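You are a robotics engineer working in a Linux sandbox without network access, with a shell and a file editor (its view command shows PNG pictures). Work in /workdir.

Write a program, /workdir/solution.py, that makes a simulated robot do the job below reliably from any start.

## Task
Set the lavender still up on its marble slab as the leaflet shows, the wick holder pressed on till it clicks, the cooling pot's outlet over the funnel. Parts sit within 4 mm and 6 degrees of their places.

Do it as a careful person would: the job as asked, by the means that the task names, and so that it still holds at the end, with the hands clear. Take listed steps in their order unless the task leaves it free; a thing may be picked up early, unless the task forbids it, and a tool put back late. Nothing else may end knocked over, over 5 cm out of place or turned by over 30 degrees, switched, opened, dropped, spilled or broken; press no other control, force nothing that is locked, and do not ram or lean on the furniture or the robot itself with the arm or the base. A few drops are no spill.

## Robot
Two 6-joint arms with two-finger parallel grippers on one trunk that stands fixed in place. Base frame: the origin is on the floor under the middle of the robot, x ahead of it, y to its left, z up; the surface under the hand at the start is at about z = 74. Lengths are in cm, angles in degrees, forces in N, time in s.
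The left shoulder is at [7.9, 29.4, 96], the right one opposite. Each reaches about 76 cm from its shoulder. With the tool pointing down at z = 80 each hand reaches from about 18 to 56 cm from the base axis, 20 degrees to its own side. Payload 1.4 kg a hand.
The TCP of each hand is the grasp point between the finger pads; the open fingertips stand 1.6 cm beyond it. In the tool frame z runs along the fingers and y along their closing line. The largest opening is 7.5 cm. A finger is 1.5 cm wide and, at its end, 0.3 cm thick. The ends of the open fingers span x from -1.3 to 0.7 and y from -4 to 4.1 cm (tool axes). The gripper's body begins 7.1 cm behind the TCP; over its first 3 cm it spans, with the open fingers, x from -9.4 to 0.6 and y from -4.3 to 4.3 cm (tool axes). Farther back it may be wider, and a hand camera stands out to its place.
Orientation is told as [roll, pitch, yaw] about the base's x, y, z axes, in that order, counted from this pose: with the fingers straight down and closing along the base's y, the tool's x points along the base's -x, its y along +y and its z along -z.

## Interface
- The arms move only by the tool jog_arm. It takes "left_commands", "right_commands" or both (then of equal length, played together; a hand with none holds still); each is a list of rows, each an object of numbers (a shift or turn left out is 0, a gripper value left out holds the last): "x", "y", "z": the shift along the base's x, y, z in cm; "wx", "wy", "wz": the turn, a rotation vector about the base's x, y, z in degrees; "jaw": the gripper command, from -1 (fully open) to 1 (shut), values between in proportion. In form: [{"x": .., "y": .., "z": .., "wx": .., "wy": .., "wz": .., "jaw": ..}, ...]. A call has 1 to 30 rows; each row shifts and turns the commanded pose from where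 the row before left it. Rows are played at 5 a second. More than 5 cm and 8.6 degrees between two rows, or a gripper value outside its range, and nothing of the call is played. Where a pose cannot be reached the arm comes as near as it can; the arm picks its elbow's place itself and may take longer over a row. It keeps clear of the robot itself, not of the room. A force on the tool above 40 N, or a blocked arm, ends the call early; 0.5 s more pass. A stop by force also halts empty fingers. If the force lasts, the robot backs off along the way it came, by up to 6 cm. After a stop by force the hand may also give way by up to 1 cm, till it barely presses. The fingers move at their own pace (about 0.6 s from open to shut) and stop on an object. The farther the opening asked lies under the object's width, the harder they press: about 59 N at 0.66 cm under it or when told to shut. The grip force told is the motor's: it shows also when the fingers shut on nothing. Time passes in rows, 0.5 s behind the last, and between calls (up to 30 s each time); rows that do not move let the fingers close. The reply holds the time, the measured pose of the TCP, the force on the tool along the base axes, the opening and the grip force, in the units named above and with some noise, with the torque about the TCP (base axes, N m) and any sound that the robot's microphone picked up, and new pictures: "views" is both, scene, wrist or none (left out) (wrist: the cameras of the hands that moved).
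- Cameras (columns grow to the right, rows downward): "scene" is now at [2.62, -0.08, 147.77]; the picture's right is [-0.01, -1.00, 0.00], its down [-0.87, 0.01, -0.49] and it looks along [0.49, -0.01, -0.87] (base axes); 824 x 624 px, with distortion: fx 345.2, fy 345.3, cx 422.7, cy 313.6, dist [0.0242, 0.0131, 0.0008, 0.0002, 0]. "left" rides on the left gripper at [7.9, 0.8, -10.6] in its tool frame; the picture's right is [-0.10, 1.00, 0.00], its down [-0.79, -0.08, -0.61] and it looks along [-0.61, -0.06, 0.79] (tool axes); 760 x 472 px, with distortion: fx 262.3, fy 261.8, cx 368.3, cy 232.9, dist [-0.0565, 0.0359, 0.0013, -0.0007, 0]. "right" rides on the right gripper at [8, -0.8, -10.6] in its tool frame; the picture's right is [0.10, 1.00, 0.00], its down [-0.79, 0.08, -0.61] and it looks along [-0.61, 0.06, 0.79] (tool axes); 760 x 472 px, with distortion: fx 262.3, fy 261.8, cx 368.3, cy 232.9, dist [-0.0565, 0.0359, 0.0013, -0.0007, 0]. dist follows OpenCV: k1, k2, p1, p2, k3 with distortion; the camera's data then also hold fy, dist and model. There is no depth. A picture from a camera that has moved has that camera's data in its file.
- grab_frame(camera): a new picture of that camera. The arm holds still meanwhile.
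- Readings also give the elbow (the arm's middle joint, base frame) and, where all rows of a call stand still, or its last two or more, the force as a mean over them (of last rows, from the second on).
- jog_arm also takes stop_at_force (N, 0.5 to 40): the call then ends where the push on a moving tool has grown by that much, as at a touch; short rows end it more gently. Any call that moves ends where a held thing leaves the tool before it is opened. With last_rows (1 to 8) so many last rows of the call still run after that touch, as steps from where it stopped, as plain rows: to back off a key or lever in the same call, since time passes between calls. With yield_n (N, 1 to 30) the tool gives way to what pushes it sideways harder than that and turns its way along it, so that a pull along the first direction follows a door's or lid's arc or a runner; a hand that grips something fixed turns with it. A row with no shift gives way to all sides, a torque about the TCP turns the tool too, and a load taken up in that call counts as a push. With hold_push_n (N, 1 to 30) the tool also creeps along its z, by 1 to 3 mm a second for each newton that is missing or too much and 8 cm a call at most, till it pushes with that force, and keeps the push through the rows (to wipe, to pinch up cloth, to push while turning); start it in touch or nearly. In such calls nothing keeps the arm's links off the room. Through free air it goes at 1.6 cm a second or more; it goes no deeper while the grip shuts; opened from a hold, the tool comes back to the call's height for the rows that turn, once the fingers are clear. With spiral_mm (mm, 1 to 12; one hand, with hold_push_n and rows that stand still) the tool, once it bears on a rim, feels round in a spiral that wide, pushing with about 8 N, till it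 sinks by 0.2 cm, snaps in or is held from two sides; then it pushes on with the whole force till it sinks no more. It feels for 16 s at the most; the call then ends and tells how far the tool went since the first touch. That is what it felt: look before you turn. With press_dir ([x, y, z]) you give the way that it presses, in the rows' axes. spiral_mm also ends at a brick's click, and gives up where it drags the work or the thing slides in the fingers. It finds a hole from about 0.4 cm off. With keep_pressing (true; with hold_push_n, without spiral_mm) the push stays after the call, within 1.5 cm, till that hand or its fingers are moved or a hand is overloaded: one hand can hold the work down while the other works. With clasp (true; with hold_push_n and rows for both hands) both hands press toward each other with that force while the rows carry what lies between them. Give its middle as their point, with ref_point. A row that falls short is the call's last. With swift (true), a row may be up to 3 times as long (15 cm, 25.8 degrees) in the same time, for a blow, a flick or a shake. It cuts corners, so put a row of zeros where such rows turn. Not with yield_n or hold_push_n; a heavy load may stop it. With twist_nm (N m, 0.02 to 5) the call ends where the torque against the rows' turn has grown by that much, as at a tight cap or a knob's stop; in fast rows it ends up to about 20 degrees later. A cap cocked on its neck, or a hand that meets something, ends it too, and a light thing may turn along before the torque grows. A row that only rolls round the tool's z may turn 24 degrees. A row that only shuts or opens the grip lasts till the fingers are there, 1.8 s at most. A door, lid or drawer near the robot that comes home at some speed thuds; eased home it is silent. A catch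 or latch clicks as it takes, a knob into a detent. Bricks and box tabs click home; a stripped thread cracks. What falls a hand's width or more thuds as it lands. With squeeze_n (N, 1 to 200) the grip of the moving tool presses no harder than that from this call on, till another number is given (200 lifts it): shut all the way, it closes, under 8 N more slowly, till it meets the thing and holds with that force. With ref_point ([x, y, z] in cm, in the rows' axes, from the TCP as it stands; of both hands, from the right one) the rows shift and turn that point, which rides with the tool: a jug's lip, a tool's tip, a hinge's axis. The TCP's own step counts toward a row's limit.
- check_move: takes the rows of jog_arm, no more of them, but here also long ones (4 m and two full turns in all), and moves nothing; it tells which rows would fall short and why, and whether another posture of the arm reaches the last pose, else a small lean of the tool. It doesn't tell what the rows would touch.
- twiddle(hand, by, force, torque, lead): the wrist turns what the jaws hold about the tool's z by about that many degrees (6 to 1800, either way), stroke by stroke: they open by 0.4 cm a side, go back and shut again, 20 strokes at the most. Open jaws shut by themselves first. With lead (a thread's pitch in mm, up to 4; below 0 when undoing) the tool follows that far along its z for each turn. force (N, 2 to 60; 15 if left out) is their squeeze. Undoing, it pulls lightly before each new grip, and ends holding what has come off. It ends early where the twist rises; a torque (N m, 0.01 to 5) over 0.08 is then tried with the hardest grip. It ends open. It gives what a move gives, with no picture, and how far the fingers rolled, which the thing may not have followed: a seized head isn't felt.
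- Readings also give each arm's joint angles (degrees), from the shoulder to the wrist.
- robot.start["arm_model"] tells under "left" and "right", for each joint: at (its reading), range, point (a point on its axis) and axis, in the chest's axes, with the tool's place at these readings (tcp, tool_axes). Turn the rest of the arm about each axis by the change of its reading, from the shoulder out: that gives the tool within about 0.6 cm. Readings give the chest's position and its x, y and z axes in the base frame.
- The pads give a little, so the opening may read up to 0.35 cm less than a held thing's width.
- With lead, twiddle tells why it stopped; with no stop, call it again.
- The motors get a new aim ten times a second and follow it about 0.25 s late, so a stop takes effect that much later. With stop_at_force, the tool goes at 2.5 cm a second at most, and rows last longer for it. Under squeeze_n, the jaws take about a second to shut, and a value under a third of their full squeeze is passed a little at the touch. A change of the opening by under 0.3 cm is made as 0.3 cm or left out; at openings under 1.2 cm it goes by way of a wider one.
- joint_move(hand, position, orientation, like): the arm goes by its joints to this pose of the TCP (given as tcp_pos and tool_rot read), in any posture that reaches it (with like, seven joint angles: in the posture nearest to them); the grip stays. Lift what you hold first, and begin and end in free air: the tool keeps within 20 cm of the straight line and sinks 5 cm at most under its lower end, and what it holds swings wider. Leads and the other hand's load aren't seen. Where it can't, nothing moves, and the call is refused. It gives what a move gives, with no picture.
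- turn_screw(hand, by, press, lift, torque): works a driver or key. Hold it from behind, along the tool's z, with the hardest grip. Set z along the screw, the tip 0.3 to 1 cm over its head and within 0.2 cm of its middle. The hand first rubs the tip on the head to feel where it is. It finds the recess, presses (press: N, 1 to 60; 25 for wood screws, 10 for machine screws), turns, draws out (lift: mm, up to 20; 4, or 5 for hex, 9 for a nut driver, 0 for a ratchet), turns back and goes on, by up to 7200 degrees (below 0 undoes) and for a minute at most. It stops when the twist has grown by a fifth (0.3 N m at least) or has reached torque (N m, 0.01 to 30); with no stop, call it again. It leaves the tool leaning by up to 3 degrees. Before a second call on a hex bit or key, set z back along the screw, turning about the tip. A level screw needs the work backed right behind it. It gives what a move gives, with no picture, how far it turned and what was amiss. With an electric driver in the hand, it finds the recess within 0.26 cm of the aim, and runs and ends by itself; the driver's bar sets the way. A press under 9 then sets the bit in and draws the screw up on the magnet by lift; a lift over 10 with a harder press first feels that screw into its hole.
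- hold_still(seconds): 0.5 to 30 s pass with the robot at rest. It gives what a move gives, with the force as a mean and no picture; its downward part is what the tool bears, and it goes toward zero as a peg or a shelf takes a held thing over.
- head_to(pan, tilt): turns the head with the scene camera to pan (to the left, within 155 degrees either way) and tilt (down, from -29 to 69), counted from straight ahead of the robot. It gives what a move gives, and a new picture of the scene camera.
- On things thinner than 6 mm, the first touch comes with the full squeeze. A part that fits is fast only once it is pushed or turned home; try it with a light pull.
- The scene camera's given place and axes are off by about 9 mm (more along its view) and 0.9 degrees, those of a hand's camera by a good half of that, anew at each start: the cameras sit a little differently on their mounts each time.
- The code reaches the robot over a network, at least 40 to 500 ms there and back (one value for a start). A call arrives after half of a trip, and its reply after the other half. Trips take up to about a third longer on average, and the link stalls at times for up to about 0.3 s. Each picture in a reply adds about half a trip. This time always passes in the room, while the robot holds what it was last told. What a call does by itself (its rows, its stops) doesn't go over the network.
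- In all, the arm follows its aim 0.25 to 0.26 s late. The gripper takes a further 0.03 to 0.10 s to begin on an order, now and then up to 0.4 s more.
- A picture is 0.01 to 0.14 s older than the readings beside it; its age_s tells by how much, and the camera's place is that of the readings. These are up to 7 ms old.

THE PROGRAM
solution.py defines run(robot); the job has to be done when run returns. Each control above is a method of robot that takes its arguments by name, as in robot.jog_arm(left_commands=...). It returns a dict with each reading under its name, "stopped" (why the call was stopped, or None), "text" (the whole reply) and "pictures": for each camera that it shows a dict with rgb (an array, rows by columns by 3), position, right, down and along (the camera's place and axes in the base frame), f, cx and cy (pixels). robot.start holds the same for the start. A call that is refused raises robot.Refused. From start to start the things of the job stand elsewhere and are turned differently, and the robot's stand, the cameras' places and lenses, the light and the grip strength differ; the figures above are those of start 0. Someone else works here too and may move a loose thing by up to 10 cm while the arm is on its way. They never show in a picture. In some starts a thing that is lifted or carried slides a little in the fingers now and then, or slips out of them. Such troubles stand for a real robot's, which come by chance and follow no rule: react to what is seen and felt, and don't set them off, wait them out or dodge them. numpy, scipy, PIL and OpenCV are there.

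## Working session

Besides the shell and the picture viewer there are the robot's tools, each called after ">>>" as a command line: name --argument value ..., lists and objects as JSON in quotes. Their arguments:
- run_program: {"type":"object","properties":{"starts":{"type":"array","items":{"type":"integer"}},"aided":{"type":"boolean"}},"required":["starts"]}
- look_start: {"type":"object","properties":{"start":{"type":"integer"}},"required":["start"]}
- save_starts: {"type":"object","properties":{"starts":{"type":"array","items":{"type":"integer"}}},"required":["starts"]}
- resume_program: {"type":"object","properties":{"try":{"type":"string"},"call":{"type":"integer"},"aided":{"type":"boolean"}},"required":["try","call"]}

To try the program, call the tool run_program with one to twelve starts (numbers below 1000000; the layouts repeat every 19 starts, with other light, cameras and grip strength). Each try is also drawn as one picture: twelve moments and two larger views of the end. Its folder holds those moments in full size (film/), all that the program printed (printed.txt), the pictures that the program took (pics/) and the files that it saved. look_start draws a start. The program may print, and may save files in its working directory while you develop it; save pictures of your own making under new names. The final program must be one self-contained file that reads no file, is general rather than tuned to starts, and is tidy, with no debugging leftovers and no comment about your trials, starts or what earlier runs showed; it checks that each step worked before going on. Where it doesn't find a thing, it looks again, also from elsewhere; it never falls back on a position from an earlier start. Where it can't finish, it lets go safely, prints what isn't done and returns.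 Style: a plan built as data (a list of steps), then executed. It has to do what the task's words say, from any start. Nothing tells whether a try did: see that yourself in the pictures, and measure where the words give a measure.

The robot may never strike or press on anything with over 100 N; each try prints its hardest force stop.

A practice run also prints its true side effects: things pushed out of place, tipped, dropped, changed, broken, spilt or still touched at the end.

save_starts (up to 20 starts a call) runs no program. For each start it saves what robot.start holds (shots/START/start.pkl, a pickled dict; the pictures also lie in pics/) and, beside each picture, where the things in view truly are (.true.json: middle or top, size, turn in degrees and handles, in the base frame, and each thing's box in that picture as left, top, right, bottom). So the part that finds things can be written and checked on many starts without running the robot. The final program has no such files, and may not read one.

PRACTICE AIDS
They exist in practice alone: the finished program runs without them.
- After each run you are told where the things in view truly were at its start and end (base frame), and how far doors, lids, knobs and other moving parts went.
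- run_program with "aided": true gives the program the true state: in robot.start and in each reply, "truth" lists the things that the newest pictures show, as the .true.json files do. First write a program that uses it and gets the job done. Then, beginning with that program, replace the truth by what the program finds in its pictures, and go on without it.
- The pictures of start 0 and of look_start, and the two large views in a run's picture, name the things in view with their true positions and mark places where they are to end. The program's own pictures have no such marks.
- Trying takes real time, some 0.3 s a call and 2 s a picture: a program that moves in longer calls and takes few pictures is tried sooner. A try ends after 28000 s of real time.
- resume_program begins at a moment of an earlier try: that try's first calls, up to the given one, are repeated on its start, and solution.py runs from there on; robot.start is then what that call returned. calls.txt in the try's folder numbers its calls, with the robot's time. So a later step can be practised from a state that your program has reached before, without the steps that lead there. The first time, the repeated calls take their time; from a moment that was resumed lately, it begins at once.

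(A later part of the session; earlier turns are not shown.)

>>> run_program --starts '[67,86,78,77,60,61,62,63,64,65]' --aided true

```text
start 67: the program ran to its end; ended at 1855 s after 521 calls; force stops 1, the hardest at 40 N; side effects: none; picture: runs/039_start67/film.png
truly, at the start (base frame, cm): marble slab middle [46.1, -13.7, 75.0], turned -87.0 degrees; spirit burner middle [43.3, 40.5, 75.6], turned -68.0 degrees; iron trivet middle [44.1, 14.3, 76.9], turned 82.0 degrees; copper boiler middle [56.3, 14.7, 77.7], turned -88.0 degrees; copper column middle [67.9, 27.1, 76.8], turned 163.0 degrees; lavender sieve middle [33.0, 22.7, 77.0], turned 168.0 degrees; onion dome middle [55.5, 26.1, 77.3], turned 91.0 degrees; scent flask middle [42.3, -37.6, 76.5], turned -73.0 degrees; little funnel middle [50.5, -37.7, 75.4], turned -24.0 degrees; walnut pedestal middle [33.2, -23.1, 77.5], turned -175.0 degrees; cooling pot middle [61.5, -18.0, 77.7], turned 68.0 degrees; cooling coil middle [36.3, -53.1, 79.2], turned -56.0 degrees; swan neck pipe middle [63.5, -43.0, 79.4], turned -90.0 degrees; still thermometer middle [76.6, -38.8, 75.1], turned 100.0 degrees; wick holder middle [61.1, 0.0, 74.9], turned -10.0 degrees; pipe holder middle [61.0, -43.0, 77.2], turned -90.0 degrees
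truly, at the end (base frame, cm): marble slab middle [46.1, -13.7, 75.0], turned -87.0 degrees; spirit burner middle [45.6, -4.5, 77.0], turned 174.0 degrees; iron trivet middle [45.6, -4.3, 78.3], turned 93.0 degrees; copper boiler middle [45.5, -4.4, 84.1], turned -109.0 degrees; copper column middle [45.5, -4.5, 89.4], turned 141.0 degrees; onion dome middle [45.5, -4.5, 94.6], turned 26.0 degrees; scent flask middle [46.8, -25.0, 77.9], turned -48.0 degrees; little funnel middle [46.8, -25.0, 80.6], turned 39.0 degrees; walnut pedestal middle [46.3, -17.9, 78.9], turned 130.0 degrees; cooling pot middle [46.3, -20.0, 85.5], turned -89.0 degrees; cooling coil middle [46.3, -17.9, 87.9], turned 53.0 degrees; swan neck pipe middle [45.8, -11.2, 96.7], turned -87.0 degrees; still thermometer middle [76.7, -39.9, 75.1], turned -128.0 degrees; pipe holder middle [52.6, -42.4, 77.2], turned -88.0 degrees; leaflet middle [83.5, -6.7, 87.3], turned -91.0 degrees
(Spy())
                                         ~~~~~^^^^^^^
  File "/workdir/dev/still.py", line 2509, in run
    job.carry_out()
    ~~~~~~~~~~~~~^^
  File "/workdir/dev/still.py", line 2498, in carry_out
    self.attempt(step)
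    ~~~~~~~~~~~~^^^^^^
  File "/workdir/dev/still.py", line 2471, in attempt
    self.find({step.part, step.onto})
    ~~~~~~~~~^^^^^^^^^^^^^^^^^^^^^^^^
  File "/workdir/dev/still.py", line 2215, in find
    self.track_down(name, last, overview)
    ~~~~~~~~~~~~~~~^^^^^^^^^^^^^^^^^^^^^^
  File "/workdir/dev/still.py", line 2194, in track_down
    views = list(islice(self.close_views(place, 5.5 + 1.2 * KIT[name].radius), 2))
  File "/workdir/dev/still.py", line 2161, in close_views
    if all(sight @ other < 0.82 for other in sights) and (picture := self.peer(self.arms[hand], tool)):
                                                                     ~~~~~~~~~^^^^^^^^^^^^^^^^^^^^^^^
  File "/workdir/dev/still.py", line 2147, in peer
    self.go(arm, posture, WIDEST, look=True)
    ~~~~~~~^^^^^^^^^^^^^^^^^^^^^^^^^^^^^^^^^
  File "/workdir/dev/still.py", line 2065, in go
    arm.travel(*route, opening=opening, look=look)
    ~~~~~~~~~~^^^^^^^^^^^^^^^^^^^^^^^^^^^^^^^^^^^^
  File "/workdir/dev/still.py", line 1615, in travel
    self.follow(np.array(postures), **options)
    ~~~~~~~~~~~^^^^^^^^^^^^^^^^^^^^^^^^^^^^^^^
  File "/workdir/dev/logger.py", line 32, in fo2
    q0,l0,lag=a.joints,a.load,a.lag; fo(a,postures,**k); put('follow',st['n'],st['step'],dict(h=a.hand,q0=q0,goal=postures[-1],q=a.joints,cmd=a.command,sense=a.sense,load0=l0,load=a.load,give=a.give(a.joints),lag=lag,stack=stack()))
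                                     ~~^^^^^^^^^^^^^^^^
  File "/workdir/dev/still.py", line 1598, in follow
    self.play(commands, **options)
    ~~~~~~~~~^^^^^^^^^^^^^^^^^^^^^
  File "/workdir/dev/still.py", line 1580, in play
    self.jog(rows[begin:begin + 30], **({"views": "wrist"} if look and begin + 30 >= len(rows) else {}))
    ~~~~~~~~^^^^^^^^^^^^^^^^^^^^^^^^^^^^^^^^^^^^^^^^^^^^^^^^^^^^^^^^^^^^^^^^^^^^^^^^^^^^^^^^^^^^^^^^^^^^
  File "/workdir/dev/still.py", line 1538, in jog
    self.read(self.robot.jog_arm(**{self.hand + "_commands": rows}, **options))
              ~~~~~~~~~~~~~~~~~~^^^^^^^^^^^^^^^^^^^^^^^^^^^^^^^^^^^^^^^^^^^^^^
  File "/workdir/dev/logger.py", line 17, in call
    if st['n']>CAP: raise RuntimeError('call cap')
                    ^^^^^^^^^^^^^^^^^^^^^^^^^^^^^^
RuntimeError: call cap

calls 521 sim 1855.1 real 6931

start 86: the program ran to its end; ended at 1781 s after 521 calls; force stops 0; side effects: none; picture: runs/039_start86/film.png
truly, at the start (base frame, cm): marble slab middle [46.1, -13.7, 75.0], turned -87.0 degrees; spirit burner middle [43.3, 40.5, 75.6], turned -68.0 degrees; iron trivet middle [44.1, 14.3, 76.9], turned 82.0 degrees; copper boiler middle [56.3, 14.7, 77.7], turned -88.0 degrees; copper column middle [67.9, 27.1, 76.8], turned 163.0 degrees; lavender sieve middle [33.0, 22.7, 77.0], turned 168.0 degrees; onion dome middle [55.5, 26.1, 77.3], turned 91.0 degrees; scent flask middle [42.3, -37.6, 76.5], turned -73.0 degrees; little funnel middle [50.5, -37.7, 75.4], turned -24.0 degrees; walnut pedestal middle [33.2, -23.1, 77.5], turned -175.0 degrees; cooling pot middle [61.5, -18.0, 77.7], turned 68.0 degrees; cooling coil middle [36.3, -53.1, 79.2], turned -56.0 degrees; swan neck pipe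 middle [63.5, -43.0, 79.4], turned -90.0 degrees; still thermometer middle [76.6, -38.8, 75.1], turned 100.0 degrees; wick holder middle [61.1, 0.0, 74.9], turned -10.0 degrees; spindle holder middle [42.5, 85.5, 76.2], turned -90.0 degrees
truly, at the end (base frame, cm): marble slab middle [46.1, -13.7, 75.0], turned -87.0 degrees; spirit burner middle [45.6, -4.5, 77.0], turned 175.0 degrees; iron trivet middle [45.5, -4.4, 78.3], turned 93.0 degrees; copper boiler middle [45.4, -4.4, 84.1], turned -112.0 degrees; copper column middle [45.4, -4.5, 89.4], turned 138.0 degrees; onion dome middle [45.5, -4.5, 94.6], turned 111.0 degrees; scent flask middle [46.7, -25.0, 77.9], turned -49.0 degrees; little funnel middle [46.7, -25.0, 80.6], turned 39.0 degrees; walnut pedestal middle [46.3, -17.9, 78.9], turned 128.0 degrees; cooling pot middle [46.3, -19.9, 85.5], turned -88.0 degrees; cooling coil middle [46.1, -18.0, 87.9], turned 48.0 degrees; swan neck pipe middle [45.8, -11.3, 96.7], turned -87.0 degrees; still thermometer middle [76.6, -38.8, 75.1], turned 100.0 degrees; wick holder middle [45.6, -4.4, 78.8], turned -39.0 degrees; pipe holder middle [61.0, -43.0, 77.2], turned -90.0 degrees
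(Spy())
                                         ~~~~~^^^^^^^
  File "/workdir/dev/still.py", line 2509, in run
    job.carry_out()
    ~~~~~~~~~~~~~^^
  File "/workdir/dev/still.py", line 2498, in carry_out
    self.attempt(step)
    ~~~~~~~~~~~~^^^^^^
  File "/workdir/dev/still.py", line 2471, in attempt
    self.find({step.part, step.onto})
    ~~~~~~~~~^^^^^^^^^^^^^^^^^^^^^^^^
  File "/workdir/dev/still.py", line 2215, in find
    self.track_down(name, last, overview)
    ~~~~~~~~~~~~~~~^^^^^^^^^^^^^^^^^^^^^^
  File "/workdir/dev/still.py", line 2194, in track_down
    views = list(islice(self.close_views(place, 5.5 + 1.2 * KIT[name].radius), 2))
  File "/workdir/dev/still.py", line 2161, in close_views
    if all(sight @ other < 0.82 for other in sights) and (picture := self.peer(self.arms[hand], tool)):
                                                                     ~~~~~~~~~^^^^^^^^^^^^^^^^^^^^^^^
  File "/workdir/dev/still.py", line 2147, in peer
    self.go(arm, posture, WIDEST, look=True)
    ~~~~~~~^^^^^^^^^^^^^^^^^^^^^^^^^^^^^^^^^
  File "/workdir/dev/still.py", line 2065, in go
    arm.travel(*route, opening=opening, look=look)
    ~~~~~~~~~~^^^^^^^^^^^^^^^^^^^^^^^^^^^^^^^^^^^^
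  File "/workdir/dev/still.py", line 1615, in travel
    self.follow(np.array(postures), **options)
    ~~~~~~~~~~~^^^^^^^^^^^^^^^^^^^^^^^^^^^^^^^
  File "/workdir/dev/logger.py", line 32, in fo2
    q0,l0,lag=a.joints,a.load,a.lag; fo(a,postures,**k); put('follow',st['n'],st['step'],dict(h=a.hand,q0=q0,goal=postures[-1],q=a.joints,cmd=a.command,sense=a.sense,load0=l0,load=a.load,give=a.give(a.joints),lag=lag,stack=stack()))
                                     ~~^^^^^^^^^^^^^^^^
  File "/workdir/dev/still.py", line 1598, in follow
    self.play(commands, **options)
    ~~~~~~~~~^^^^^^^^^^^^^^^^^^^^^
  File "/workdir/dev/still.py", line 1580, in play
    self.jog(rows[begin:begin + 30], **({"views": "wrist"} if look and begin + 30 >= len(rows) else {}))
    ~~~~~~~~^^^^^^^^^^^^^^^^^^^^^^^^^^^^^^^^^^^^^^^^^^^^^^^^^^^^^^^^^^^^^^^^^^^^^^^^^^^^^^^^^^^^^^^^^^^^
  File "/workdir/dev/still.py", line 1538, in jog
    self.read(self.robot.jog_arm(**{self.hand + "_commands": rows}, **options))
              ~~~~~~~~~~~~~~~~~~^^^^^^^^^^^^^^^^^^^^^^^^^^^^^^^^^^^^^^^^^^^^^^
  File "/workdir/dev/logger.py", line 17, in call
    if st['n']>CAP: raise RuntimeError('call cap')
                    ^^^^^^^^^^^^^^^^^^^^^^^^^^^^^^
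RuntimeError: call cap

calls 521 sim 1781.2 real 6608

start 78: the program ran to its end; ended at 806 s after 309 calls; force stops 0; side effects: none; picture: runs/039_start78/film.png
truly, at the start (base frame, cm): marble slab middle [47.8, 9.4, 75.0], turned -90.0 degrees; spirit burner middle [61.4, 30.6, 75.6], turned -160.0 degrees; iron trivet middle [33.6, 18.0, 76.9], turned -35.0 degrees; copper boiler middle [49.5, 38.5, 77.7], turned -85.0 degrees; copper column middle [36.3, 32.3, 76.8], turned -143.0 degrees; lavender sieve middle [46.2, 59.2, 77.0], turned -136.0 degrees; onion dome middle [60.8, 53.7, 77.3], turned -88.0 degrees; scent flask middle [50.0, -12.4, 76.5], turned 1.0 degrees; little funnel middle [73.3, -14.8, 75.4], turned -150.0 degrees; walnut pedestal middle [44.2, -43.0, 77.5], turned -159.0 degrees; cooling pot middle [42.6, -24.2, 77.7], turned 37.0 degrees; cooling coil middle [55.5, -38.8, 79.2], turned -177.0 degrees; swan neck pipe middle [63.2, -20.0, 79.4], turned -93.0 degrees; still thermometer middle [40.9, -11.9, 75.1], turned 159.0 degrees; wick holder middle [34.0, 48.8, 74.9], turned 105.0 degrees; pipe holder middle [60.7, -19.9, 77.2], turned -93.0 degrees
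truly, at the end (base frame, cm): marble slab middle [47.8, 9.4, 75.0], turned -90.0 degrees; spirit burner middle [47.9, 18.8, 77.0], turned 120.0 degrees; iron trivet middle [47.7, 18.7, 78.3], turned -90.0 degrees; copper boiler middle [47.7, 18.7, 84.1], turned -99.0 degrees; copper column middle [47.8, 18.6, 89.4], turned -94.0 degrees; onion dome middle [47.8, 18.7, 94.6], turned -130.0 degrees; scent flask middle [47.9, -1.9, 77.9], turned 26.0 degrees; little funnel middle [47.9, -2.0, 80.6], turned -87.0 degrees; walnut pedestal middle [47.8, 5.3, 78.9], turned -144.0 degrees; cooling pot middle [47.8, 3.3, 85.5], turned -90.0 degrees; cooling coil middle [47.9, 5.2, 87.9], turned -112.0 degrees; swan neck pipe middle [47.9, 12.0, 96.7], turned -90.0 degrees; still thermometer middle [47.9, 18.8, 101.5], turned -166.0 degrees
[309] The still is set up.
calls 309 sim 806.0 real 3743

start 77: the program ran to its end; ended at 786 s after 300 calls; force stops 0; side effects: none; picture: runs/039_start77/film.png
truly, at the start (base frame, cm): marble slab middle [43.8, -0.4, 75.0], turned -162.0 degrees; spirit burner middle [53.5, 33.5, 75.6], turned 15.0 degrees; iron trivet middle [33.1, 21.4, 76.9], turned 118.0 degrees; copper boiler middle [47.2, 22.1, 77.7], turned -84.0 degrees; copper column middle [45.0, 47.6, 76.8], turned 82.0 degrees; lavender sieve middle [44.0, 37.1, 77.0], turned -63.0 degrees; onion dome middle [66.6, 27.6, 77.3], turned 28.0 degrees; scent flask middle [44.5, -19.9, 76.5], turned -41.0 degrees; little funnel middle [55.4, -15.8, 75.4], turned -117.0 degrees; walnut pedestal middle [44.9, -35.1, 77.5], turned 31.0 degrees; cooling pot middle [32.3, -41.9, 77.7], turned 27.0 degrees; cooling coil middle [33.3, -20.9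, 79.2], turned -58.0 degrees; swan neck pipe middle [60.8, -40.4, 79.4], turned -103.0 degrees; still thermometer middle [58.6, -22.8, 75.1], turned -125.0 degrees; wick holder middle [27.7, 39.4, 74.9], turned 93.0 degrees; pipe holder middle [58.3, -39.8, 77.2], turned -103.0 degrees
truly, at the end (base frame, cm): marble slab middle [43.8, -0.4, 75.0], turned -162.0 degrees; spirit burner middle [52.8, 2.4, 77.0], turned -23.0 degrees; iron trivet middle [52.5, 2.4, 78.3], turned -162.0 degrees; copper boiler middle [52.6, 2.4, 84.1], turned -152.0 degrees; copper column middle [52.5, 2.4, 89.4], turned -19.0 degrees; onion dome middle [52.5, 2.3, 94.6], turned -5.0 degrees; scent flask middle [32.9, -4.0, 77.9], turned -13.0 degrees; little funnel middle [32.9, -3.9, 80.6], turned -19.0 degrees; walnut pedestal middle [39.8, -1.7, 78.9], turned 134.0 degrees; cooling pot middle [37.9, -2.3, 85.5], turned -161.0 degrees; cooling coil middle [39.7, -1.7, 87.9], turned -105.0 degrees; swan neck pipe middle [46.1, 0.2, 96.7], turned -163.0 degrees; still thermometer middle [52.6, 2.2, 101.5], turned -122.0 degrees; pipe holder middle [58.4, -39.7, 77.2], turned -103.0 degrees
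[300] The still is set up.
calls 300 sim 785.8 real 3703

start 60: the program ran to its end; ended at 696 s after 283 calls; force stops 0; side effects: none; picture: runs/039_start60/film.png
truly, at the start (base frame, cm): marble slab middle [47.2, 3.2, 75.0], turned 5.0 degrees; spirit burner middle [62.1, 17.9, 75.6], turned 169.0 degrees; iron trivet middle [37.4, 17.8, 76.9], turned 90.0 degrees; copper boiler middle [51.7, 19.3, 77.7], turned -109.0 degrees; copper column middle [35.8, 30.6, 76.8], turned 55.0 degrees; lavender sieve middle [46.2, 47.9, 77.0], turned -63.0 degrees; onion dome middle [63.0, 31.7, 77.3], turned -84.0 degrees; scent flask middle [54.6, -17.0, 76.5], turned -62.0 degrees; little funnel middle [48.7, -52.3, 75.4], turned -66.0 degrees; walnut pedestal middle [37.8, -25.3, 77.5], turned -84.0 degrees; cooling pot middle [49.2, -32.7, 77.7], turned -94.0 degrees; cooling coil middle [38.7, -40.5, 79.2], turned -3.0 degrees; swan neck pipe middle [66.7, -40.7, 79.4], turned -104.0 degrees; still thermometer middle [60.4, -24.2, 75.1], turned -75.0 degrees; wick holder middle [47.7, 33.7, 74.9], turned -63.0 degrees
truly, at the end (base frame, cm): marble slab middle [47.2, 3.2, 75.0], turned 5.0 degrees; spirit burner middle [37.9, 2.3, 77.0], turned -155.0 degrees; iron trivet middle [37.9, 2.2, 78.3], turned 5.0 degrees; copper boiler middle [37.8, 2.2, 84.1], turned -151.0 degrees; copper column middle [37.9, 2.3, 89.4], turned -59.0 degrees; onion dome middle [38.0, 2.3, 94.6], turned -127.0 degrees; scent flask middle [58.6, 4.3, 77.9], turned -26.0 degrees; little funnel middle [58.7, 4.4, 80.6], turned -33.0 degrees; walnut pedestal middle [51.4, 3.6, 78.9], turned 43.0 degrees; cooling pot middle [53.3, 3.9, 85.5], turned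 5.0 degrees; cooling coil middle [51.3, 3.6, 87.9], turned -1.0 degrees; swan neck pipe middle [44.7, 3.1, 96.7], turned 6.0 degrees; still thermometer middle [38.0, 2.5, 101.5], turned -58.0 degrees
[283] The still is set up.
calls 283 sim 695.4 real 3323

start 61: the program ran to its end; ended at 628 s after 276 calls; force stops 0; side effects: none; picture: runs/039_start61/film.png
truly, at the start (base frame, cm): marble slab middle [38.6, 0.4, 75.0], turned -90.0 degrees; spirit burner middle [24.4, 23.2, 75.6], turned -155.0 degrees; iron trivet middle [38.3, 23.2, 76.9], turned 164.0 degrees; copper boiler middle [54.4, 30.8, 77.7], turned -4.0 degrees; copper column middle [62.7, 42.3, 76.8], turned -54.0 degrees; lavender sieve middle [40.1, 34.9, 77.0], turned 68.0 degrees; onion dome middle [52.4, 15.4, 77.3], turned -91.0 degrees; scent flask middle [37.3, -22.7, 76.5], turned 113.0 degrees; little funnel middle [47.7, -19.9, 75.4], turned -76.0 degrees; walnut pedestal middle [51.6, -4.6, 77.5], turned 81.0 degrees; cooling pot middle [24.3, -22.9, 77.7], turned 65.0 degrees; cooling coil middle [38.0, -36.9, 79.2], turned 173.0 degrees; swan neck pipe middle [51.5, -34.5, 79.4], turned -92.0 degrees; still thermometer middle [67.5, -34.3, 75.1], turned -65.0 degrees; wick holder middle [24.3, 44.4, 74.9], turned 44.0 degrees; pipe holder middle [49.0, -34.4, 77.2], turned -92.0 degrees
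truly, at the end (base frame, cm): marble slab middle [38.6, 0.4, 75.0], turned -90.0 degrees; iron trivet middle [38.5, 9.6, 78.3], turned 90.0 degrees; copper boiler middle [38.5, 9.6, 84.1], turned -54.0 degrees; copper column middle [38.5, 9.6, 89.4], turned -123.0 degrees; onion dome middle [38.6, 9.6, 94.6], turned -90.0 degrees; scent flask middle [38.6, -11.1, 77.9], turned 64.0 degrees; little funnel middle [38.6, -11.1, 80.6], turned -96.0 degrees; walnut pedestal middle [38.6, -3.8, 78.9], turned 107.0 degrees; cooling pot middle [38.6, -5.8, 85.5], turned -89.0 degrees; cooling coil middle [38.6, -3.8, 87.9], turned 152.0 degrees; swan neck pipe middle [38.6, 2.9, 96.7], turned -90.0 degrees; still thermometer middle [38.7, 9.6, 101.5], turned -7.0 degrees; pipe holder middle [48.9, -34.4, 77.2], turned -92.0 degrees
[214] Trouble with the coil: the coil is not where it should be.
[276] The still is set up.
calls 276 sim 628.3 real 2896

start 62: the program ran to its end; ended at 928 s after 371 calls; force stops 0; side effects: none; picture: runs/039_start62/film.png
truly, at the start (base frame, cm): marble slab middle [48.9, -14.4, 75.0], turned 69.0 degrees; spirit burner middle [27.2, 2.1, 75.6], turned -141.0 degrees; iron trivet middle [29.6, -22.3, 76.9], turned -100.0 degrees; copper boiler middle [50.6, 10.0, 77.7], turned -168.0 degrees; copper column middle [35.0, 34.0, 76.8], turned -120.0 degrees; lavender sieve middle [29.6, 12.7, 77.0], turned -4.0 degrees; onion dome middle [67.3, 25.5, 77.3], turned -70.0 degrees; scent flask middle [56.8, -64.6, 76.5], turned 40.0 degrees; little funnel middle [33.0, -31.5, 75.4], turned -66.0 degrees; walnut pedestal middle [31.1, -46.8, 77.5], turned -163.0 degrees; cooling pot middle [41.7, -48.5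, 77.7], turned -99.0 degrees; cooling coil middle [76.6, -46.0, 79.2], turned 150.0 degrees; swan neck pipe middle [58.5, -48.0, 79.4], turned -90.0 degrees; still thermometer middle [32.9, -58.5, 75.1], turned 150.0 degrees; wick holder middle [30.1, 21.5, 74.9], turned -138.0 degrees; pipe holder middle [56.0, -48.0, 77.2], turned -90.0 degrees
truly, at the end (base frame, cm): marble slab middle [48.9, -14.4, 75.0], turned 69.0 degrees; spirit burner middle [45.7, -23.1, 77.0], turned 163.0 degrees; iron trivet middle [45.5, -23.2, 78.3], turned 159.0 degrees; copper boiler middle [45.5, -23.1, 84.1], turned 120.0 degrees; copper column middle [45.5, -23.2, 89.4], turned 94.0 degrees; onion dome middle [45.5, -23.1, 94.6], turned 176.0 degrees; scent flask middle [52.9, -3.7, 77.9], turned 83.0 degrees; little funnel middle [52.9, -3.7, 80.6], turned -90.0 degrees; walnut pedestal middle [50.4, -10.4, 78.9], turned -35.0 degrees; cooling pot middle [50.9, -8.5, 85.5], turned 71.0 degrees; cooling coil middle [50.3, -10.4, 87.9], turned 174.0 degrees; swan neck pipe middle [47.9, -16.7, 96.7], turned 70.0 degrees; still thermometer middle [45.5, -23.1, 101.5], turned 149.0 degrees; pipe holder middle [56.0, -48.0, 77.2], turned -90.0 degrees; spindle holder middle [37.5, 80.5, 76.2], turned -90.0 degrees
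[371] The still is set up.
calls 371 sim 928.2 real 4394

start 63: the program ran to its end; ended at 800 s after 308 calls; force stops 0; side effects: none; picture: runs/039_start63/film.png
truly, at the start (base frame, cm): marble slab middle [46.1, -2.7, 75.0], turned 155.0 degrees; spirit burner middle [35.9, 47.7, 75.6], turned 55.0 degrees; iron trivet middle [30.7, 27.8, 76.9], turned 118.0 degrees; copper boiler middle [56.5, 20.7, 77.7], turned 83.0 degrees; copper column middle [70.8, 42.5, 76.8], turned 116.0 degrees; lavender sieve middle [43.2, 33.9, 77.0], turned -170.0 degrees; onion dome middle [53.4, 37.7, 77.3], turned -129.0 degrees; scent flask middle [35.8, -35.9, 76.5], turned 84.0 degrees; little funnel middle [72.3, -39.3, 75.4], turned -49.0 degrees; walnut pedestal middle [50.5, -49.0, 77.5], turned -71.0 degrees; cooling pot middle [37.4, -23.0, 77.7], turned 176.0 degrees; cooling coil middle [44.7, -35.7, 79.2], turned 121.0 degrees; swan neck pipe middle [63.5, -33.0, 79.4], turned -90.0 degrees; still thermometer middle [54.9, -19.2, 75.1], turned -51.0 degrees; wick holder middle [40.2, 24.3, 74.9], turned 144.0 degrees
truly, at the end (base frame, cm): marble slab middle [46.1, -2.7, 75.0], turned 155.0 degrees; spirit burner middle [54.6, -6.8, 77.0], turned -73.0 degrees; iron trivet middle [54.5, -6.6, 78.3], turned 155.0 degrees; copper boiler middle [54.5, -6.6, 84.1], turned 63.0 degrees; copper column middle [54.5, -6.7, 89.4], turned 86.0 degrees; onion dome middle [54.4, -6.8, 94.6], turned 151.0 degrees; scent flask middle [35.8, 2.2, 77.9], turned 74.0 degrees; little funnel middle [35.7, 2.3, 80.6], turned 47.0 degrees; walnut pedestal middle [42.3, -0.9, 78.9], turned -21.0 degrees; cooling pot middle [40.4, -0.1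, 85.5], turned 156.0 degrees; cooling coil middle [42.3, -0.9, 87.9], turned -139.0 degrees; swan neck pipe middle [48.3, -3.8, 96.7], turned 154.0 degrees; still thermometer middle [54.4, -6.7, 101.5], turned -22.0 degrees; wick holder middle [54.6, -6.8, 78.8], turned 49.0 degrees
[27] Trouble with the burner: the burner is not where it should be.
[308] The still is set up.
calls 308 sim 799.4 real 3782

start 64: the program ran to its end; ended at 680 s after 276 calls; force stops 0; side effects: none; picture: runs/039_start64/film.png
truly, at the start (base frame, cm): marble slab middle [39.2, -1.9, 75.0], turned -67.0 degrees; spirit burner middle [37.9, 40.7, 75.6], turned 140.0 degrees; iron trivet middle [35.1, 24.2, 76.9], turned 89.0 degrees; copper boiler middle [50.2, 30.0, 77.7], turned 162.0 degrees; copper column middle [57.3, 14.3, 76.8], turned 52.0 degrees; lavender sieve middle [63.2, 30.3, 77.0], turned 32.0 degrees; onion dome middle [28.9, 42.4, 77.3], turned -80.0 degrees; scent flask middle [28.1, -38.5, 76.5], turned -15.0 degrees; little funnel middle [54.9, -18.2, 75.4], turned 91.0 degrees; walnut pedestal middle [28.4, -24.6, 77.5], turned 7.0 degrees; cooling pot middle [42.2, -30.6, 77.7], turned 48.0 degrees; cooling coil middle [41.7, -49.4, 79.2], turned 103.0 degrees; swan neck pipe middle [57.5, -42.9, 79.4], turned -91.0 degrees; still thermometer middle [59.3, -5.4, 75.1], turned 76.0 degrees; wick holder middle [31.1, 34.1, 74.9], turned 93.0 degrees
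truly, at the end (base frame, cm): marble slab middle [39.2, -1.9, 75.0], turned -67.0 degrees; iron trivet middle [35.4, 6.7, 78.3], turned 113.0 degrees; copper boiler middle [35.4, 6.6, 84.1], turned 120.0 degrees; copper column middle [35.4, 6.6, 89.4], turned 36.0 degrees; onion dome middle [35.4, 6.6, 94.6], turned 134.0 degrees; scent flask middle [43.7, -12.3, 77.9], turned -172.0 degrees; little funnel middle [43.7, -12.4, 80.6], turned 134.0 degrees; walnut pedestal middle [40.9, -5.7, 78.9], turned -135.0 degrees; cooling pot middle [41.7, -7.5, 85.5], turned -67.0 degrees; cooling coil middle [40.9, -5.7, 87.9], turned -169.0 degrees; swan neck pipe middle [38.2, 0.6, 96.7], turned -66.0 degrees; still thermometer middle [35.5, 6.8, 101.5], turned 74.0 degrees; pipe holder middle [55.0, -42.8, 77.2], turned -91.0 degrees
[110] Trouble with the sieve: the sieve is not where it should be.
[276] The still is set up.
calls 276 sim 679.8 real 3128

start 65: the program ran to its end; ended at 694 s after 279 calls; force stops 0; side effects: none; picture: runs/039_start65/film.png
truly, at the start (base frame, cm): marble slab middle [38.6, 2.6, 75.0], turned -96.0 degrees; spirit burner middle [63.0, 45.4, 75.6], turned -82.0 degrees; iron trivet middle [29.7, 28.6, 76.9], turned 19.0 degrees; copper boiler middle [44.5, 25.6, 77.7], turned -3.0 degrees; copper column middle [61.1, 36.9, 76.8], turned 89.0 degrees; lavender sieve middle [49.6, 49.4, 77.0], turned -43.0 degrees; onion dome middle [50.1, 37.0, 77.3], turned -95.0 degrees; scent flask middle [39.5, -19.3, 76.5], turned -71.0 degrees; little funnel middle [61.3, -37.8, 75.4], turned 107.0 degrees; walnut pedestal middle [53.7, 2.7, 77.5], turned -169.0 degrees; cooling pot middle [44.4, -30.1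, 77.7], turned 90.0 degrees; cooling coil middle [30.5, -33.5, 79.2], turned -96.0 degrees; swan neck pipe middle [57.0, -19.3, 79.4], turned -86.0 degrees; still thermometer middle [71.9, -20.1, 75.1], turned -58.0 degrees; wick holder middle [57.0, 23.9, 74.9], turned -21.0 degrees; pipe holder middle [54.5, -19.4, 77.2], turned -86.0 degrees
truly, at the end (base frame, cm): marble slab middle [38.6, 2.6, 75.0], turned -96.0 degrees; iron trivet middle [39.5, 11.9, 78.3], turned 84.0 degrees; copper boiler middle [39.6, 11.9, 84.1], turned 13.0 degrees; copper column middle [39.6, 11.8, 89.4], turned 57.0 degrees; onion dome middle [39.6, 11.7, 94.6], turned 179.0 degrees; scent flask middle [37.3, -8.8, 77.9], turned -113.0 degrees; little funnel middle [37.3, -8.8, 80.6], turned 76.0 degrees; walnut pedestal middle [38.1, -1.6, 78.9], turned -134.0 degrees; cooling pot middle [37.8, -3.5, 85.5], turned -97.0 degrees; cooling coil middle [38.1, -1.6, 87.9], turned -116.0 degrees; swan neck pipe middle [38.9, 5.0, 96.7], turned -96.0 degrees; still thermometer middle [39.6, 11.8, 101.5], turned -14.0 degrees
[279] The still is set up.
calls 279 sim 693.4 real 3162
```

```bash
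cd /workdir/dev; export OMP_NUM_THREADS=1 OPENBLAS_NUM_THREADS=1; cat ../solution.py; ls ../runs/039_start67 ../runs/039_start86; python lg.py 039_start67 0 999 | grep -E "PLAN|PRINT" | tail -32 | cut -c1-170; echo; python lg.py 039_start86 0 999 | grep -E "PLAN|PRINT" | tail -22 | cut -c1-170
```

```text
import sys; sys.path.insert(0,'/workdir/dev')
from logger import run
../runs/039_start67:
calls.txt
film
film.png
log00.pkl
log01.pkl
log02.pkl
log03.pkl
log04.pkl
log05.pkl
pics
printed.txt
solution.py

../runs/039_start86:
calls.txt
film
film.png
log00.pkl
log01.pkl
log02.pkl
log03.pkl
log04.pkl
pics
printed.txt
solution.py
PLAN burner onto slab left cost 1.1 pitch 25
PLAN wick holder onto burner left cost 2.0 pitch 42
PLAN trivet onto slab left cost 1.1 pitch 25
PLAN boiler onto trivet left cost 1.4 pitch 35
PLAN column onto boiler left cost 2.0 pitch 47
PLAN sieve onto column right cost 1.6 pitch 42
PLAN dome onto column left cost 1.5 pitch 42
PLAN flask onto slab right cost 0.7 pitch 15
PLAN funnel onto flask right cost 0.9 pitch 25
PLAN pedestal onto slab right cost 1.0 pitch 15
PLAN pot onto  right cost 3.7 pitch 47
PLAN pot onto pedestal right cost 1.6 pitch 35
PLAN coil onto pot right cost 1.2 pitch 35
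PRINT Trouble with the coil: stopped in row 5 (right hand): the held thing left the tool; the commanded pose is now the measured one.
PLAN coil onto pot right cost 2.6 pitch 70
PLAN pipe onto dome right cost 2.0 pitch 47
PLAN thermometer onto pipe right cost 11.7 pitch 60
PRINT Trouble with the thermometer: stopped in row 5 (right hand): the held thing left the tool; the commanded pose is now the measured one.
PRINT Trouble with the thermometer: no arm can take the thermometer to its place.
PRINT Trouble with the thermometer: no arm can take the thermometer to its place.
PRINT Trouble with the thermometer: no arm can take the thermometer to its place.
PRINT Trouble with the thermometer: no arm can take the thermometer to its place.
PRINT Trouble with the thermometer: no arm can take the thermometer to its place.
PRINT Trouble with the thermometer: no arm can take the thermometer to its place.
PRINT Trouble with the thermometer: no arm can take the thermometer to its place.
PRINT Trouble with the thermometer: no arm can take the thermometer to its place.

PLAN wick holder onto burner left cost 1.9 pitch 42
PLAN trivet onto slab left cost 1.1 pitch 25
PLAN boiler onto trivet left cost 1.4 pitch 35
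PLAN column onto boiler left cost 2.0 pitch 42
PLAN sieve onto column right cost 1.6 pitch 42
PLAN dome onto column left cost 1.5 pitch 42
PRINT Trouble with the dome: the dome is not where it should be.
PLAN dome onto column left cost 1.7 pitch 42
PLAN flask onto slab right cost 0.7 pitch 15
PLAN funnel onto flask right cost 0.9 pitch 25
PLAN pedestal onto slab right cost 1.0 pitch 15
PLAN pot onto  right cost 1.9 pitch 35
PLAN pot onto  left cost 1.1 pitch 15
PLAN pot onto pedestal right cost 1.2 pitch 25
PLAN coil onto pot right cost 1.2 pitch 35
PLAN pipe onto dome right cost 2.0 pitch 47
PRINT Trouble with the thermometer: no arm can take the thermometer to its place.
PRINT Trouble with the thermometer: no arm can take the thermometer to its place.
PRINT Trouble with the thermometer: no arm can take the thermometer to its place.
PRINT Trouble with the thermometer: no arm can take the thermometer to its place.
PRINT Trouble with the thermometer: no arm can take the thermometer to its place.
PRINT Trouble with the thermometer: no arm can take the thermometer to its place.
```

```bash
cd /workdir/dev; ls; wc -l src/*.py still.py; cat a8.py; cat lg.py
```

```text
__pycache__
a1.py
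a2.py
a3.py
a4.py
a5.py
a6.py
a7.py
a8.py
a9.py
acc.py
build.sh
bund.py
cal1.pkl
cmd.pkl
dp.pkl
dropper.py
e1.py
e2.py
e3.py
e4.py
e5.py
ed.py
eh.pkl
exp1.py
exp10.py
exp2.py
exp3.py
exp4.py
exp5.py
exp6.py
exp7.py
exp8.py
exp9.py
ey.pkl
ey2.pkl
fake.out
fake.py
fb.py
feas.py
ff.py
ff2.py
fing.py
fol.pkl
fr.py
fs.py
full.py
full_a.pkl
full_b.pkl
full_c.pkl
full_d.pkl
full_e.pkl
full_f.pkl
full_g.pkl
full_h.pkl
full_i.pkl
full_j.pkl
full_k.pkl
fv.py
fz.py
heads.py
held.py
hr.py
hr2.py
hr3.py
hr_a.log
hr_a.pkl
hr_b.log
hr_b.pkl
kb.py
kb2.pkl
kb2.py
kin0.py
kit0.txt
kit1.txt
kit2.txt
kit3.txt
kit4.txt
kit5.txt
kit6.txt
kit7.txt
kit8.txt
kit9.txt
kitfit.py
kp.py
lay.py
leaf.pkl
leaf2.pkl
lens.py
lg.py
lib0.py
lib1.py
logger.py
mask_0_left.npy
mask_0_right.npy
mask_10_left.npy
mask_10_right.npy
mask_3_left.npy
mask_3_right.npy
miss.py
mk5.py
mk9.py
mode
ov.py
p8.py
rec.py
rp.py
run_cap.py
sh1.py
sh2.py
sh3.py
sh4.py
sh5.py
sh6.py
side.py
sideplan.pkl
sideplan.py
sr.py
src
src_v1
src_v10
src_v2
src_v3
src_v4
src_v5
src_v6
src_v7
src_v8
src_v9
stiff.py
still.py
sv.py
sz.py
t.py
t10.py
t11.py
t12.py
t13.py
t14.pkl
t14.py
t15.py
t16.py
t17.py
t18.py
t19.py
t2.py
t20.py
t21.py
t22.py
t23.py
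t24.py
t25.py
t26.py
t27.py
t28.py
t29.py
t3.py
t30.py
t31.py
t32.py
t33.py
t34.py
t35.py
t36.py
t37.py
t38.py
t39.py
t4.py
t40.py
t41.py
t42.py
t43.py
t44.py
t5.py
t6.py
t7.py
t8.py
t9.py
top.py
tr.py
v1.py
var1.log
var1.sh
var2.log
var2.sh
var3.log
var3.sh
vis0.py
yw.py
yw2.py
yw3.py
yw4.py
   306 src/10_geometry.py
   124 src/20_arm.py
   197 src/30_kit.py
   244 src/40_sight.py
   101 src/42_fit.py
   133 src/45_find.py
   116 src/47_fallen.py
   126 src/50_belief.py
   140 src/55_scene.py
   177 src/60_control.py
   105 src/70_plan.py
   251 src/72_grips.py
   496 src/80_job.py
  2514 still.py
  5030 total
from lg import *
for run,n in (('038_start29',42),('038_start10',42),('038_start29',56),('038_start10',60)):
    E=load(run); e=[e for e in E if e[0]=='see' and e[1]<=n and 'thermometer' in pickle.loads(e[5]).things][-1]; sc=pickle.loads(e[5]); sc.tried=[]
    for st in PLAN[:-1]:
        if st.part not in sc.things: sc.things.append(st.part)
        sc.frames[st.part]=seat(sc,st)
    rng=np.random.default_rng(0); t=next_transfer(sc,PLAN[-1],rng); print(run,sc.frame('thermometer')[:3,3].round(1),t and t.cost,len(list(slides(sc))))
    c=clearing(sc,'thermometer',['pipe rest'],rng); print('  clearing',c and (c.cost,np.round(c.step.seat)))
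    if c:
        sc.frames['pipe rest']=seat(sc,c.step); t=next_transfer(sc,PLAN[-1],rng); print('  then',t and (t.cost,t.step.onto,t.grip))
from kitfit import *
import glob
def load(run):
    E=[]
    for name in sorted(glob.glob(f'/workdir/runs/{run}/log*.pkl')):
        f=open(name,'rb')
        while True:
            try: E.append(pickle.load(f))
            except Exception: break
    return E
def pic(e):
    p=dict(e[4]); p['rgb']=cv2.imdecode(p['rgb'],1); return p
def centre(n,F):
    k=KIT[n]; c={'pot':(1.93,0,3.75),'pipe':(6.75,0,4.75),'pipe rest':(6.75,-2.5,3.24),'slab':(0,0,1)}.get(n,(0,0,k.height/2)); return apply(F,np.array(c,float))[0]
def world_yaw(E):
    """yaw of the belief's frame against the true one, from the parts at the first pick"""
    T={}
    for e in E:
        if e[0]=='see':
            T={**e[9],**T}; F=e[8]
            if e[2]=='wick holder': break
    N=[n for n in T if n in F and n not in('leaflet','burner','wick holder')]
    if len(N)<3: return np.eye(3)
    A=np.array([centre(n,F[n])[:2]@[1,1j] for n in N]); B=np.array([np.array(T[n]['centre'][:2])@[1,1j] for n in N])
    for _ in range(2):
        r=np.vdot(A-A.mean(),B-B.mean()); r/=abs(r); k=abs((A-A.mean())*r-B+B.mean())<1.5; A,B=(A[k],B[k]) if k.sum()>2 else (A,B)
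    return about(UP,np.degrees(np.angle(r)))
def show(E,lo=0,hi=9999,calls=True):
    W=world_yaw(E)
    for e in E:
        if not lo<=e[1]<=hi: continue
        if e[0]=='call' and calls:
            _,n,step,name,k,r,T,rt,_,stack=e; h=k.get('hand') or ('left' if 'left_commands' in k else 'right'); rows=k.get(h+'_commands',[])
            extra=[l for l in r['text'].split('\n') if not re.match(r'(time|left_|right_|chest|head pan|picture|left joints|right joints|stops so far)',l)]
            print(f'{n} t{r["time"]:.0f} r{rt:.0f} {stack.split("/",1)[-1]} {len(rows)}r',{a:b for a,b in k.items() if a in('hold_push_n','squeeze_n')} or '',np.array(r[h+'_tcp_pos']),'F',np.round(r[h+'_ft_force']),'w',r[h+'_gripper_width'],' '.join(extra)[:300])
        if e[0]=='see':
            _,n,step,cam,p,before,doubts,Q,F,T,stack=e; o=f'   see{n} '+' '.join(f'{a[:3]}{q*100:.0f}'+(f'/{s:.0f}' if s>6 else '') for a,(q,s,sh) in Q.items() if sh>.3 or a==step)
            st=next((s for s in PLAN if s.part==step),None)
            if st and step in T and step in F:
                ref=st.onto if st.onto in T and 'place' in stack else 'slab'
                if ref in T:
                    tr=np.array(T[step]['centre'])-T[ref]['centre']; es=W@(centre(step,F[step])-centre(ref,F[ref])); o+=f' | true-{ref[:3]} {tr} err {es-tr} tilt {T[step].get("tilt")}/{lean(F[step]):.1f}'
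            print(o)
        if e[0]=='follow' and calls and e[3]['load']!=e[3]['load0']: print(f"   load {e[3]['load']:.2f}")
        if e[0]=='plan': t=e[3]; print(f'PLAN {e[2]} onto {t.step.onto} {t.hand} cost {t.cost:.1f} pitch {np.degrees(np.arccos(-t.tool[2,2])):.0f}')
        if e[0]=='print': print('PRINT',e[3])
if __name__=='__main__':
    show(load(sys.argv[1]),*[int(a) for a in sys.argv[2:]])
```

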